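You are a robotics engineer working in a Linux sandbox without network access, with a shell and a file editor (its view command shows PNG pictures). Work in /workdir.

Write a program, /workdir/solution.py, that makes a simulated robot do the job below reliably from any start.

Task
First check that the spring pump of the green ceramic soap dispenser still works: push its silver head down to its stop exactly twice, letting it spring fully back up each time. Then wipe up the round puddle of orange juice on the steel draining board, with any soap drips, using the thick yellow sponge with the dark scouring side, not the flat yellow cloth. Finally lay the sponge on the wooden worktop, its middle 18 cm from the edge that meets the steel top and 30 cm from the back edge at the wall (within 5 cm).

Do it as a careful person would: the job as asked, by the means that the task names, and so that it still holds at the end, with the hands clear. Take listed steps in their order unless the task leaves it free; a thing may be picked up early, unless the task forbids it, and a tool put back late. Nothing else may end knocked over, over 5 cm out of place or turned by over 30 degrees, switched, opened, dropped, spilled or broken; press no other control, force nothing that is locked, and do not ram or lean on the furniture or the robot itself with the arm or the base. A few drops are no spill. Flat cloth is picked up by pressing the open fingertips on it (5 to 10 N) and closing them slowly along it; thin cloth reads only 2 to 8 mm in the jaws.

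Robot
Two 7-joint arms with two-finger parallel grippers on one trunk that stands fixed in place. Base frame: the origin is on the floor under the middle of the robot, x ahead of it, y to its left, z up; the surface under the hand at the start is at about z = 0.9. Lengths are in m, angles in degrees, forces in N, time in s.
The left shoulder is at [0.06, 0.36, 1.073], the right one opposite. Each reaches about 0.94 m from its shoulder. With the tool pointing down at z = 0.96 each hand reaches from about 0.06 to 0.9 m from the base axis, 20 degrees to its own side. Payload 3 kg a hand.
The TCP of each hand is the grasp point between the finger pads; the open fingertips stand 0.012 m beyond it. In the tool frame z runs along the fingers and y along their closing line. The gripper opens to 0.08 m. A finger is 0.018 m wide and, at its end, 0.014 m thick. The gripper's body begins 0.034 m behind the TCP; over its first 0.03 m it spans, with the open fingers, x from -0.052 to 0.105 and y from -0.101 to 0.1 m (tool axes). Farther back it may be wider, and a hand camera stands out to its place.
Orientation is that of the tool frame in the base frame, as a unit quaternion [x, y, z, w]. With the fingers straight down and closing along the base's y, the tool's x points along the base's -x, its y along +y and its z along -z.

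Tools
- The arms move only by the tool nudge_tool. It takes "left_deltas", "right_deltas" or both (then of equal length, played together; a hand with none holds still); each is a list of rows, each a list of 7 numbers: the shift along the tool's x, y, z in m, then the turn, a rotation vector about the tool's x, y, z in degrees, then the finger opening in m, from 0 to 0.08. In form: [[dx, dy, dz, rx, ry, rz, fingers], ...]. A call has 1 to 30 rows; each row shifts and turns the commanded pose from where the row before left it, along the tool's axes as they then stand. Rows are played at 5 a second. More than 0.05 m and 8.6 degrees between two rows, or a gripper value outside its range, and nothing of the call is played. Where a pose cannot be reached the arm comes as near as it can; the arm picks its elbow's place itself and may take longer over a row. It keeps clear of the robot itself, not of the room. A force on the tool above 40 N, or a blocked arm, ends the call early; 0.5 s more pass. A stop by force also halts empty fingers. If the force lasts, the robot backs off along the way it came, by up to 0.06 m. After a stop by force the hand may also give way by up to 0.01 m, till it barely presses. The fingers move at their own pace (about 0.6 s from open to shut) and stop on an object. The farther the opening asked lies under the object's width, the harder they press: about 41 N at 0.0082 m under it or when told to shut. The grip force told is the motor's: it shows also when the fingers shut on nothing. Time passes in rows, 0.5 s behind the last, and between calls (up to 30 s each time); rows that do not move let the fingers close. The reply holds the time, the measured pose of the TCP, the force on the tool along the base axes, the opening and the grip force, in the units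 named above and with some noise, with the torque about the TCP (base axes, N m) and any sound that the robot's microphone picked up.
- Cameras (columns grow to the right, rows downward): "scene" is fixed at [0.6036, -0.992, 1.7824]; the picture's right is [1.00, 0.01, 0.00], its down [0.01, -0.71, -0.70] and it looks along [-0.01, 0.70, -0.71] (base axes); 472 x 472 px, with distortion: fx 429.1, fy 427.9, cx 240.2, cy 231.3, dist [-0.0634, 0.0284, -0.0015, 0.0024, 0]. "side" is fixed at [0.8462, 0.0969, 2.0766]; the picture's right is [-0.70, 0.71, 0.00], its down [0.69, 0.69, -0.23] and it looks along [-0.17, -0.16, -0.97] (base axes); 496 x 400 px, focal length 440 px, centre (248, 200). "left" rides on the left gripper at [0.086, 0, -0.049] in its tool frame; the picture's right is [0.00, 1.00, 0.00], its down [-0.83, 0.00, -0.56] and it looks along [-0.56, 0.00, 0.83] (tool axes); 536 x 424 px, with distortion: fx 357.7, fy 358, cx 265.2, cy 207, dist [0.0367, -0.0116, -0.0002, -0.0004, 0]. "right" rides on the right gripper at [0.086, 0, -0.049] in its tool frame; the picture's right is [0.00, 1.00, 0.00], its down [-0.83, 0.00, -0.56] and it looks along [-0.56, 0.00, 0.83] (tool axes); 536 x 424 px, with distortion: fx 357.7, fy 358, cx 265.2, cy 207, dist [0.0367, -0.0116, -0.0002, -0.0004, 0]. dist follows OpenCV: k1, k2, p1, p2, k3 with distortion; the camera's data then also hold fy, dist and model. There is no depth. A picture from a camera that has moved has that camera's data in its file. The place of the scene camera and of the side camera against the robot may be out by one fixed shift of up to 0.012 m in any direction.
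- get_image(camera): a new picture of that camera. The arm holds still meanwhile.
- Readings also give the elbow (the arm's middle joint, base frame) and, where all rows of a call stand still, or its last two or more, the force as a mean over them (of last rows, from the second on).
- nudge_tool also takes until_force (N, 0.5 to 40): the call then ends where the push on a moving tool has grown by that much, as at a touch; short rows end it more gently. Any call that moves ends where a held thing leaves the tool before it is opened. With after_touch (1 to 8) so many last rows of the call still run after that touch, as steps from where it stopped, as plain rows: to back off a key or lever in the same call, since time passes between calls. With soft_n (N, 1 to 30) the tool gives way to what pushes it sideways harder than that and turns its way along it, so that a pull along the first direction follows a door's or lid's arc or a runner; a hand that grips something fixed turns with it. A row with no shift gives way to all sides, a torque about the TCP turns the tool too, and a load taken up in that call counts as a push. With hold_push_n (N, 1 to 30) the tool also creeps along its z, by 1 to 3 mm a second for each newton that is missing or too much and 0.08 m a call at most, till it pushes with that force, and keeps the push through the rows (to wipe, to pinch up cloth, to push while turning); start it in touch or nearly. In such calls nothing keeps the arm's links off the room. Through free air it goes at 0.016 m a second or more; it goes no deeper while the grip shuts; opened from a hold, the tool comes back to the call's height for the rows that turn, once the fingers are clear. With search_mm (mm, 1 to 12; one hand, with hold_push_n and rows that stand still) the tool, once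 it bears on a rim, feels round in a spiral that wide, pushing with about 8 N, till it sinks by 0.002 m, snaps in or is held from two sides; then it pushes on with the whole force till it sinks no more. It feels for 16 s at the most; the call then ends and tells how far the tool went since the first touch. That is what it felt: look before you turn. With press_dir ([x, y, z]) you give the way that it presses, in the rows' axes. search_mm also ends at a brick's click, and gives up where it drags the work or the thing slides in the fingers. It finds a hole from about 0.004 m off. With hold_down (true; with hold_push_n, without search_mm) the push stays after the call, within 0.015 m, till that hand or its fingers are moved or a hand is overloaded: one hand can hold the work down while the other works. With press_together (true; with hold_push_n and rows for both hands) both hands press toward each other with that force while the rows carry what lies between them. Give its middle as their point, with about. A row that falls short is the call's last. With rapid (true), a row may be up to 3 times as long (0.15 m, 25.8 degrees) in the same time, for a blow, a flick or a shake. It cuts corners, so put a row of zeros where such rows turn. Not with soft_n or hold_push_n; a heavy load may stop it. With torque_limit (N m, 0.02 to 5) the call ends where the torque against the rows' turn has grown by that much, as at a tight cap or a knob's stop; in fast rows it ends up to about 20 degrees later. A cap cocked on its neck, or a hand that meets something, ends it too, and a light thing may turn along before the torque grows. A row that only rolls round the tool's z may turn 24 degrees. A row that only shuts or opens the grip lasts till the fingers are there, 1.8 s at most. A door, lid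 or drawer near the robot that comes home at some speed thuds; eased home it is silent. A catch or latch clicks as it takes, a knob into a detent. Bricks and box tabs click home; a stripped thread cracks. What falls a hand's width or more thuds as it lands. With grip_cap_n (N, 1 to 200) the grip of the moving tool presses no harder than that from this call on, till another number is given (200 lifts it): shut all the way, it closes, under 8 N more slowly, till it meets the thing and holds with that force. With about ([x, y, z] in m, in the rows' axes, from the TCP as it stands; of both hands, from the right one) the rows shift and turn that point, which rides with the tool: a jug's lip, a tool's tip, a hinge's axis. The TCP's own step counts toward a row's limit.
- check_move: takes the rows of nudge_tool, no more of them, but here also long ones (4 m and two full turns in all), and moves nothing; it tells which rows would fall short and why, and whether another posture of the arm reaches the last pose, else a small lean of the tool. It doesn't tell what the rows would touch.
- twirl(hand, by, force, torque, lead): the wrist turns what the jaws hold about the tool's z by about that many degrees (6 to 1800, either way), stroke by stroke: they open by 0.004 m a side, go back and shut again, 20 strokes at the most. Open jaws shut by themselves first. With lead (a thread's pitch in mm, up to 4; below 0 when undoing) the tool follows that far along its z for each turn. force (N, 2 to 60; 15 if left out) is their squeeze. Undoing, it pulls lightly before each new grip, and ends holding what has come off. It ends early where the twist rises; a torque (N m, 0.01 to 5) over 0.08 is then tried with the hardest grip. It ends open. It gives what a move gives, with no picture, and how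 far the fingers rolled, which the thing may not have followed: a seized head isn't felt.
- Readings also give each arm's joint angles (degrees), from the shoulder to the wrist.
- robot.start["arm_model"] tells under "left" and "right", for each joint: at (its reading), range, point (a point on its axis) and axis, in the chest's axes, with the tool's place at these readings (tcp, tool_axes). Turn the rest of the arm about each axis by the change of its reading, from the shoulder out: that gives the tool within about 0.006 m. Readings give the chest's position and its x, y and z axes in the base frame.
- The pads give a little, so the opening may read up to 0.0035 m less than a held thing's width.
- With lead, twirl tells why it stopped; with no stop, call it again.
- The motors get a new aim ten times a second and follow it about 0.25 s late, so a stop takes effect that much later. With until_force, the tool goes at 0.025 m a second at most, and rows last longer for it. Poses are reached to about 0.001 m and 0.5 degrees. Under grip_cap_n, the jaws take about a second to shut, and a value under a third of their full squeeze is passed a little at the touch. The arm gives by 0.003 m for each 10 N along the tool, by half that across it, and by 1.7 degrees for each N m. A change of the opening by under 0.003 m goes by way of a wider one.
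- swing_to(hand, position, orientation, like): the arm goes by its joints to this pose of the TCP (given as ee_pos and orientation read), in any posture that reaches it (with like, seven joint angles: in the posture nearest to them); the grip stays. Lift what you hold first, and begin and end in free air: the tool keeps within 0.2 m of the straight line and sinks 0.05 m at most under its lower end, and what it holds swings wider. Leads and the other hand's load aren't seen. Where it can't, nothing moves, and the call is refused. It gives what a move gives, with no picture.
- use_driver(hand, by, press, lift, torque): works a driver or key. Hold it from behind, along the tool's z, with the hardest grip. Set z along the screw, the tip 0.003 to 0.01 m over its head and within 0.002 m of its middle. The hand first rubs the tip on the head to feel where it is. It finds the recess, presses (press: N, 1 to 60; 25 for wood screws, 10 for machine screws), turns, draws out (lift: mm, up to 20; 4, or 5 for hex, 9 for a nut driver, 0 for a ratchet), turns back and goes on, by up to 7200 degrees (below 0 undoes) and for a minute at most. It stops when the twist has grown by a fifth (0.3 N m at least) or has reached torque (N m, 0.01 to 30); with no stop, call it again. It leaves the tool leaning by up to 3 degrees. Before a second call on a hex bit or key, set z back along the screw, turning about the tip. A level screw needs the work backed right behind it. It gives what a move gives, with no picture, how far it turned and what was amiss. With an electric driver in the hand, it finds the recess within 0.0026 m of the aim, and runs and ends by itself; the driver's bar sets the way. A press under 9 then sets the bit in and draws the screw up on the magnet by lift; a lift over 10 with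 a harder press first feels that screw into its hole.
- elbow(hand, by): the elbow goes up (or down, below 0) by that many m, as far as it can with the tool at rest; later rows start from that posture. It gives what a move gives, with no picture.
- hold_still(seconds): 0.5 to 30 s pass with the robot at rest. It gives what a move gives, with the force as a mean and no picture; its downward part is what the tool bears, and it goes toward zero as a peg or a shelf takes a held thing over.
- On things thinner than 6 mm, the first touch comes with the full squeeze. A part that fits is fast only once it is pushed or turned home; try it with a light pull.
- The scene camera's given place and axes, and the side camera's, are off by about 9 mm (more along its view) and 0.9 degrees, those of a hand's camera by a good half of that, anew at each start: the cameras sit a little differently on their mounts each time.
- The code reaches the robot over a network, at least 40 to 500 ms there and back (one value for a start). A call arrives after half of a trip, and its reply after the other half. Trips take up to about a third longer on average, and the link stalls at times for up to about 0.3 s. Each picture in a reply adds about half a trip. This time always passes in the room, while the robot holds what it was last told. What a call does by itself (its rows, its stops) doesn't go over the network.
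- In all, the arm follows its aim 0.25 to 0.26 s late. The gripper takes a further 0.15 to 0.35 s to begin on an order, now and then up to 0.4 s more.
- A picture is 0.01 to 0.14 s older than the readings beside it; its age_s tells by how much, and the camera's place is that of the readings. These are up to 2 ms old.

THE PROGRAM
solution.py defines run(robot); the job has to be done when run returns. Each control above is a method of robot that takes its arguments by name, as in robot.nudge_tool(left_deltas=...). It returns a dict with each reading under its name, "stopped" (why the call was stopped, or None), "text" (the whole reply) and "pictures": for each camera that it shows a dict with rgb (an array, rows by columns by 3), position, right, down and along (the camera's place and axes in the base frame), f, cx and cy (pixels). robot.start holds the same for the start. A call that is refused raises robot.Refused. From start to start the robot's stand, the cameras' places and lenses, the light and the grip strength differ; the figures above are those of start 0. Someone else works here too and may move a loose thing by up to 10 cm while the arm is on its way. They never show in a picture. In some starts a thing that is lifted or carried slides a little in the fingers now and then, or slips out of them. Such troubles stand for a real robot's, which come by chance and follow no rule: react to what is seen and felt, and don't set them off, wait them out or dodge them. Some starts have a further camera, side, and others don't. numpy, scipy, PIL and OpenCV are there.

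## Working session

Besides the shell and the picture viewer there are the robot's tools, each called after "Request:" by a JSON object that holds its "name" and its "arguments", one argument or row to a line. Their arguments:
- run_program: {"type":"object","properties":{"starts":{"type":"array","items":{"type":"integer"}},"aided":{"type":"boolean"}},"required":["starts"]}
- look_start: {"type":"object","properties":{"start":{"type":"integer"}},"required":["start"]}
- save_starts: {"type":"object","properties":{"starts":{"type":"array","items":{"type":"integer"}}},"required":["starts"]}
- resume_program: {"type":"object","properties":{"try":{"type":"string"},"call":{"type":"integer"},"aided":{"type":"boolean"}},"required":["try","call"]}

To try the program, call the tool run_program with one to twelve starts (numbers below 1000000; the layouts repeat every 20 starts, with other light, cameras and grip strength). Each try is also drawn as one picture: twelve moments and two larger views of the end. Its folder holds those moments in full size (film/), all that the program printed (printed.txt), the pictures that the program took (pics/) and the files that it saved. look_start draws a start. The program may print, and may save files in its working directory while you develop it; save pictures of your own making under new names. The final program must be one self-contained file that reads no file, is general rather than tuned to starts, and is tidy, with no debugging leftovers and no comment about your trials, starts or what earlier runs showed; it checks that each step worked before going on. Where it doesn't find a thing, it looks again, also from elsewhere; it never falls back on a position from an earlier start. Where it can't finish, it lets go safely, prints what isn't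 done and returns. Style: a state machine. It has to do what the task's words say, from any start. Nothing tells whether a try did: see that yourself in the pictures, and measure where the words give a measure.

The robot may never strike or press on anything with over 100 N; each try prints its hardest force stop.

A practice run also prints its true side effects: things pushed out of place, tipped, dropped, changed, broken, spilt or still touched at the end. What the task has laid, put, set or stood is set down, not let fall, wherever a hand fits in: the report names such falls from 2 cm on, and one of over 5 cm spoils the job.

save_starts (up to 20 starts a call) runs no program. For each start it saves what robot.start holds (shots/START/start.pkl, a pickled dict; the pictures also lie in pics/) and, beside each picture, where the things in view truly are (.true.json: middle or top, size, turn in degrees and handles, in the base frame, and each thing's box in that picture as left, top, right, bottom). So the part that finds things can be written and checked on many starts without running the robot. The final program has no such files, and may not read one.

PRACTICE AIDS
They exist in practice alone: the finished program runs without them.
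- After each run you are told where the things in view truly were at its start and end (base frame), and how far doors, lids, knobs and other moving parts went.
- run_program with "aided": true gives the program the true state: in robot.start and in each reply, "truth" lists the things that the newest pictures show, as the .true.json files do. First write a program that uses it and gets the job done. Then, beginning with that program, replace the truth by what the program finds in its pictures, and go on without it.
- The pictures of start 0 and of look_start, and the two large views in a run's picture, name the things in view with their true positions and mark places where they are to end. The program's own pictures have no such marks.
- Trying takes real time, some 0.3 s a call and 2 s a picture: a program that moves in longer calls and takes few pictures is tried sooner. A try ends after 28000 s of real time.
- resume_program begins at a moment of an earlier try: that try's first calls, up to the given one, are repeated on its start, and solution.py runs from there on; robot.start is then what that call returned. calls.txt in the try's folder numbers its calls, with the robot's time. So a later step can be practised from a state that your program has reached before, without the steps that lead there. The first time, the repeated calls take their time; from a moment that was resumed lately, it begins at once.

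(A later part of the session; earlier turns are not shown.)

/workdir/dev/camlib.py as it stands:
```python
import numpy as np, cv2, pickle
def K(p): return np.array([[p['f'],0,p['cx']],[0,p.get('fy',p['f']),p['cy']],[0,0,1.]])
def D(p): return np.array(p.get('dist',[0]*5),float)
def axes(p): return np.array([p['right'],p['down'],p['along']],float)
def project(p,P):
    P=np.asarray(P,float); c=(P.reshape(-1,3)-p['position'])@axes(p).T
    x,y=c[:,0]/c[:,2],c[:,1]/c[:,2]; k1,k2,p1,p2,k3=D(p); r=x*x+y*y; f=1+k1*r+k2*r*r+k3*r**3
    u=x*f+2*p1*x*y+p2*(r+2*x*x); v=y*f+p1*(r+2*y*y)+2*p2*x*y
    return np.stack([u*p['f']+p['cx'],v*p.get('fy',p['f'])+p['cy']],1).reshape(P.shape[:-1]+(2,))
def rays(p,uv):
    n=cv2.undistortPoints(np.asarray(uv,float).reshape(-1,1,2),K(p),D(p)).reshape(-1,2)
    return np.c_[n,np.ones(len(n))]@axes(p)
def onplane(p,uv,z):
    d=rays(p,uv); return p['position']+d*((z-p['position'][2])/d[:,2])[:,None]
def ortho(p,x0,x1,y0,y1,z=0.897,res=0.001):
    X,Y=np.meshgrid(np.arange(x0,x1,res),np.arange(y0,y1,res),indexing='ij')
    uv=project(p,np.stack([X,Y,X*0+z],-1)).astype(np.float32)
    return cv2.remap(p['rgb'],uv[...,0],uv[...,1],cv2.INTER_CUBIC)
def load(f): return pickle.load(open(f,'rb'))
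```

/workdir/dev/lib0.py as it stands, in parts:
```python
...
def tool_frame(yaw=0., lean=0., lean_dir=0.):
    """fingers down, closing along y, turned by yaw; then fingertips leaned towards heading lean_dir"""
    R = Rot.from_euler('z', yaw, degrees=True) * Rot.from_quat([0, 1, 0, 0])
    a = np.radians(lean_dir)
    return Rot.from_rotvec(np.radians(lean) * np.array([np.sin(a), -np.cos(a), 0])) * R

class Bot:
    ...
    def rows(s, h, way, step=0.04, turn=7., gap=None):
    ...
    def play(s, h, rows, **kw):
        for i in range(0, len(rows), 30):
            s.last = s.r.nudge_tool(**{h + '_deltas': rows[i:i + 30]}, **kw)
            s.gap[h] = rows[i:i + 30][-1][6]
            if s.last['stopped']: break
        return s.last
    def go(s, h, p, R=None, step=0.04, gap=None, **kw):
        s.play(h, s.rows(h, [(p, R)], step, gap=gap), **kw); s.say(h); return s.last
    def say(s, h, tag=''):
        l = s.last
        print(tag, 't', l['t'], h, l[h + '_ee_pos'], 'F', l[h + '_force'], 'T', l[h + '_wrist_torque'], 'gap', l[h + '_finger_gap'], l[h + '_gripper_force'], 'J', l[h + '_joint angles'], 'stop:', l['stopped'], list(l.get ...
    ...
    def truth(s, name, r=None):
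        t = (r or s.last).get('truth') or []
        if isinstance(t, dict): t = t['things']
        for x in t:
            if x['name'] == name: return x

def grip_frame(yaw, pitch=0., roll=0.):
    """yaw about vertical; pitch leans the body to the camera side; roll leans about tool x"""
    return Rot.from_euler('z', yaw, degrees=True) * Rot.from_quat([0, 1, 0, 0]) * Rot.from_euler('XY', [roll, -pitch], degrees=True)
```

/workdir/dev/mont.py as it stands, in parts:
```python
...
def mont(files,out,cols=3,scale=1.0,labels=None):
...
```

```bash
cd /workdir; python3 -c "
import sys; sys.path.insert(0,'/workdir/dev')
from camlib import *; from mont import mont
from scipy.spatial.transform import Rotation as Rot
ims=[];labs=[]
for i in range(20):
    s=load(f'shots/{i}/start.pkl')
    for h in ('left','right'):
        p=s['pictures'][h]
        R=Rot.from_quat(s[h+'_orientation']); c=R.inv().apply(p['position']-s[h+'_ee_pos'])
        if h=='left': print(i,c.round(4),R.inv().apply(p['along']).round(3),p['f'],p['cx'],p['cy'],p['dist'][:2],s['pictures']['right']['f'],s['pictures']['right']['cx'],s['left_finger_gap'])
        if i<8:
            X,Y=np.meshgrid(np.arange(-0.7,0.7,1/500),np.arange(0.25,0.6,1/500))
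            P=p['position']+np.stack([X,Y,X*0+1],-1)@axes(p)
            uv=project(p,P).astype(np.float32)
            o=cv2.remap(p['rgb'],uv[...,0],uv[...,1],cv2.INTER_CUBIC)[:,:,::-1].copy()
            ims.append(o); labs.append(f'{i}{h}')
mont(ims,'view/m.png',2,labels=labs)
"
```

```text
0 [ 0.0863  0.0009 -0.049 ] [-0.562 -0.     0.827] 357.7 265.2 207.0 [ 0.0367 -0.0116] 357.7 265.2 0.0799
1 [ 0.0854  0.0001 -0.0488] [-0.562 -0.001  0.827] 357.7 265.2 207.0 [ 0.0367 -0.0116] 357.7 265.2 0.08
2 [ 0.0853 -0.0008 -0.049 ] [-0.564 -0.     0.826] 357.7 265.2 207.0 [ 0.0367 -0.0116] 357.7 265.2 0.08
3 [ 0.0867 -0.0007 -0.0487] [-0.563 -0.     0.826] 357.7 265.2 207.0 [ 0.0367 -0.0116] 357.7 265.2 0.0799
4 [ 0.0856 -0.0009 -0.0486] [-0.562  0.001  0.827] 357.7 265.2 207.0 [ 0.0367 -0.0116] 357.7 265.2 0.0801
5 [ 0.087  -0.0004 -0.0489] [-0.562 -0.001  0.827] 357.7 265.2 207.0 [ 0.0367 -0.0116] 357.7 265.2 0.08
6 [ 0.0849 -0.0001 -0.049 ] [-0.563  0.     0.827] 357.7 265.2 207.0 [ 0.0367 -0.0116] 357.7 265.2 0.0798
7 [ 0.0863  0.0006 -0.0485] [-0.562 -0.     0.827] 357.7 265.2 207.0 [ 0.0367 -0.0116] 357.7 265.2 0.0801
8 [ 0.0857 -0.0004 -0.049 ] [-0.562  0.     0.827] 357.7 265.2 207.0 [ 0.0367 -0.0116] 357.7 265.2 0.0799
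9 [ 0.0853 -0.0003 -0.0486] [-0.563 -0.001  0.826] 357.7 265.2 207.0 [ 0.0367 -0.0116] 357.7 265.2 0.08
10 [ 0.0854  0.0001 -0.0489] [-0.562  0.002  0.827] 357.7 265.2 207.0 [ 0.0367 -0.0116] 357.7 265.2 0.0799
11 [ 0.0856 -0.0004 -0.049 ] [-0.563 -0.     0.826] 357.7 265.2 207.0 [ 0.0367 -0.0116] 357.7 265.2 0.08
12 [ 0.0864  0.0008 -0.0489] [-0.562  0.001  0.828] 357.7 265.2 207.0 [ 0.0367 -0.0116] 357.7 265.2 0.0799
13 [ 0.0869 -0.0005 -0.049 ] [-0.562  0.     0.827] 357.7 265.2 207.0 [ 0.0367 -0.0116] 357.7 265.2 0.0801
14 [ 0.0861 -0.0004 -0.0489] [-0.563 -0.     0.827] 357.7 265.2 207.0 [ 0.0367 -0.0116] 357.7 265.2 0.08
15 [ 0.0859 -0.0008 -0.0487] [-0.562  0.     0.827] 357.7 265.2 207.0 [ 0.0367 -0.0116] 357.7 265.2 0.08
16 [ 0.0853  0.0003 -0.0489] [-0.562 -0.     0.827] 357.7 265.2 207.0 [ 0.0367 -0.0116] 357.7 265.2 0.0798
17 [ 0.0868  0.0005 -0.0485] [-0.563 -0.001  0.827] 357.7 265.2 207.0 [ 0.0367 -0.0116] 357.7 265.2 0.0802
18 [ 0.0865 -0.0006 -0.049 ] [-0.561 -0.     0.828] 357.7 265.2 207.0 [ 0.0367 -0.0116] 357.7 265.2 0.0798
19 [ 0.0867  0.0004 -0.0488] [-0.562  0.001  0.827] 357.7 265.2 207.0 [ 0.0367 -0.0116] 357.7 265.2 0.0801
```

View /workdir/view/m.png

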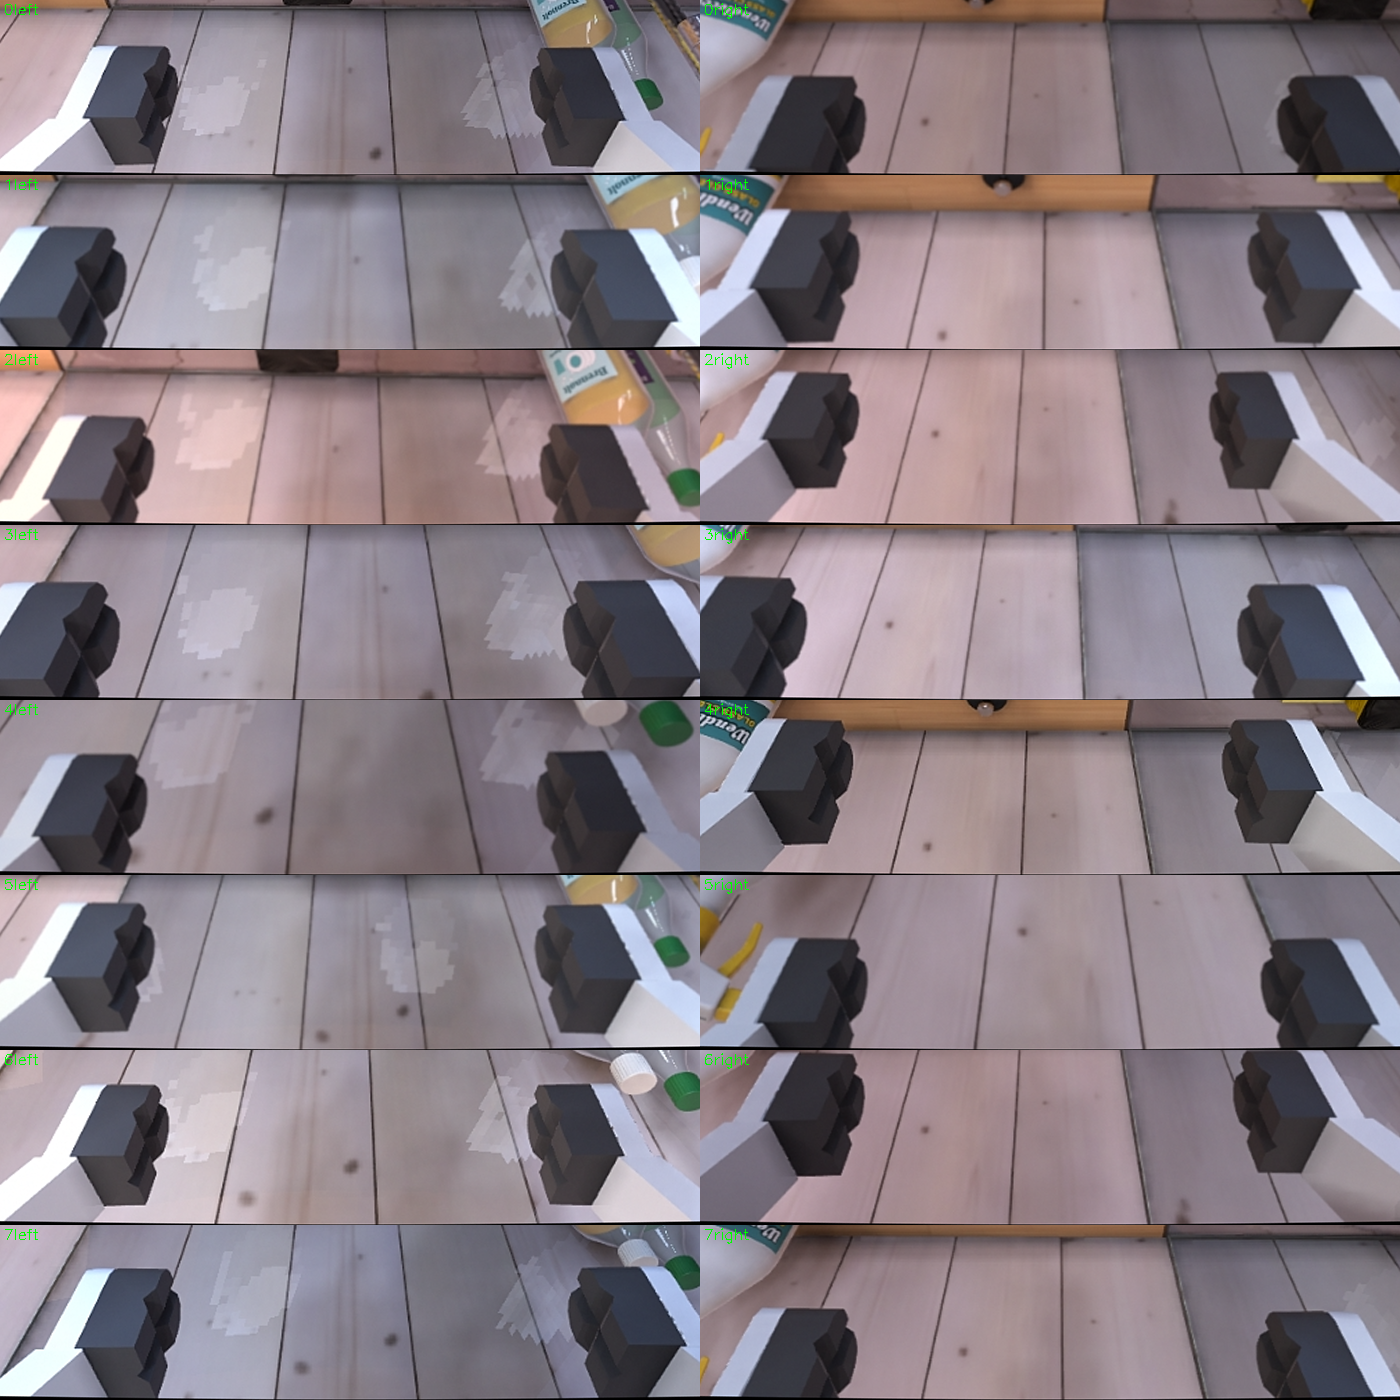

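```bash
cd /workdir/dev && cat >> lib0.py <<'EOF'

def both(b, L=None, R=None, step=0.045, gl=None, gr=None):
    rl = b.rows('left', L, step, turn=8, gap=gl) if L else None
    rr = b.rows('right', R, step, turn=8, gap=gr) if R else None
    n = max(len(rl), len(rr))
    rl += [[0] * 6 + [rl[-1][6]]] * (n - len(rl)); rr += [[0] * 6 + [rr[-1][6]]] * (n - len(rr))
    b.last = b.r.nudge_tool(left_deltas=rl, right_deltas=rr); b.gap = {'left': rl[-1][6], 'right': rr[-1][6]}
    b.say('left'); b.say('right')
def cam_at(c, R):
    return np.array(c) - R.apply([0.086, 0, -0.049]), R
EOF
cat > e4.py <<'EOF'
def run(robot):
    b = Bot(robot); T = {}
    def look(cam, name):
        r = b.look(cam, name)
        for n in ('soap pump', 'scouring sponge'):
            t = b.truth(n, r)
            if t:
                v = np.array(t['handles'][0] if n == 'soap pump' else t['centre'])
                if n in T and np.linalg.norm(v - T[n]) > 0.004: print('MOVED', n, name, T[n], v)
                T[n] = v
    D = tool_frame()
    both(b, [([0.36, 0.18, 1.33], D)], [([0.36, -0.18, 1.33], D)])
    look('left', 'sl'); look('right', 'sr')
    h = T['soap pump']
    both(b, [([0.36, 0.36, 1.3], D)], [cam_at([h[0], h[1], 1.27], grip_frame(0, -15))])
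    look('right', 'top')
    h = T['soap pump']
    b.go('right', h + [0, 0, 0.045], D, gap=0.0)
    look('right', 'hov')
    h = T['soap pump']
    b.go('right', h + [0, 0, 0.02], D, gap=0.0)
    c = T['scouring sponge']
    R = grip_frame(-90, 0, -20)
    both(b, [(c + [-0.08, 0.0, 0.20], R)], [(h + [0, 0, 0.1], D), ([0.40, -0.3, 1.25], D)], gr=0.08)
    look('left', 'sp1')
    c = T['scouring sponge']
    b.go('left', c + [-0.002, 0, 0.065], R)
    look('left', 'sp2')
    c = T['scouring sponge']
    b.play('left', b.rows('left', [(c + [-0.1, 0, 0.2], R), cam_at([c[0] - 0.40, c[1] - 0.12, 1.27], grip_frame(0, -22))], 0.045, 8)); b.say('left')
    look('left', 'pud')
EOF
cat lib0.py e4.py > ../solution.py
```

```text
(no output)
```

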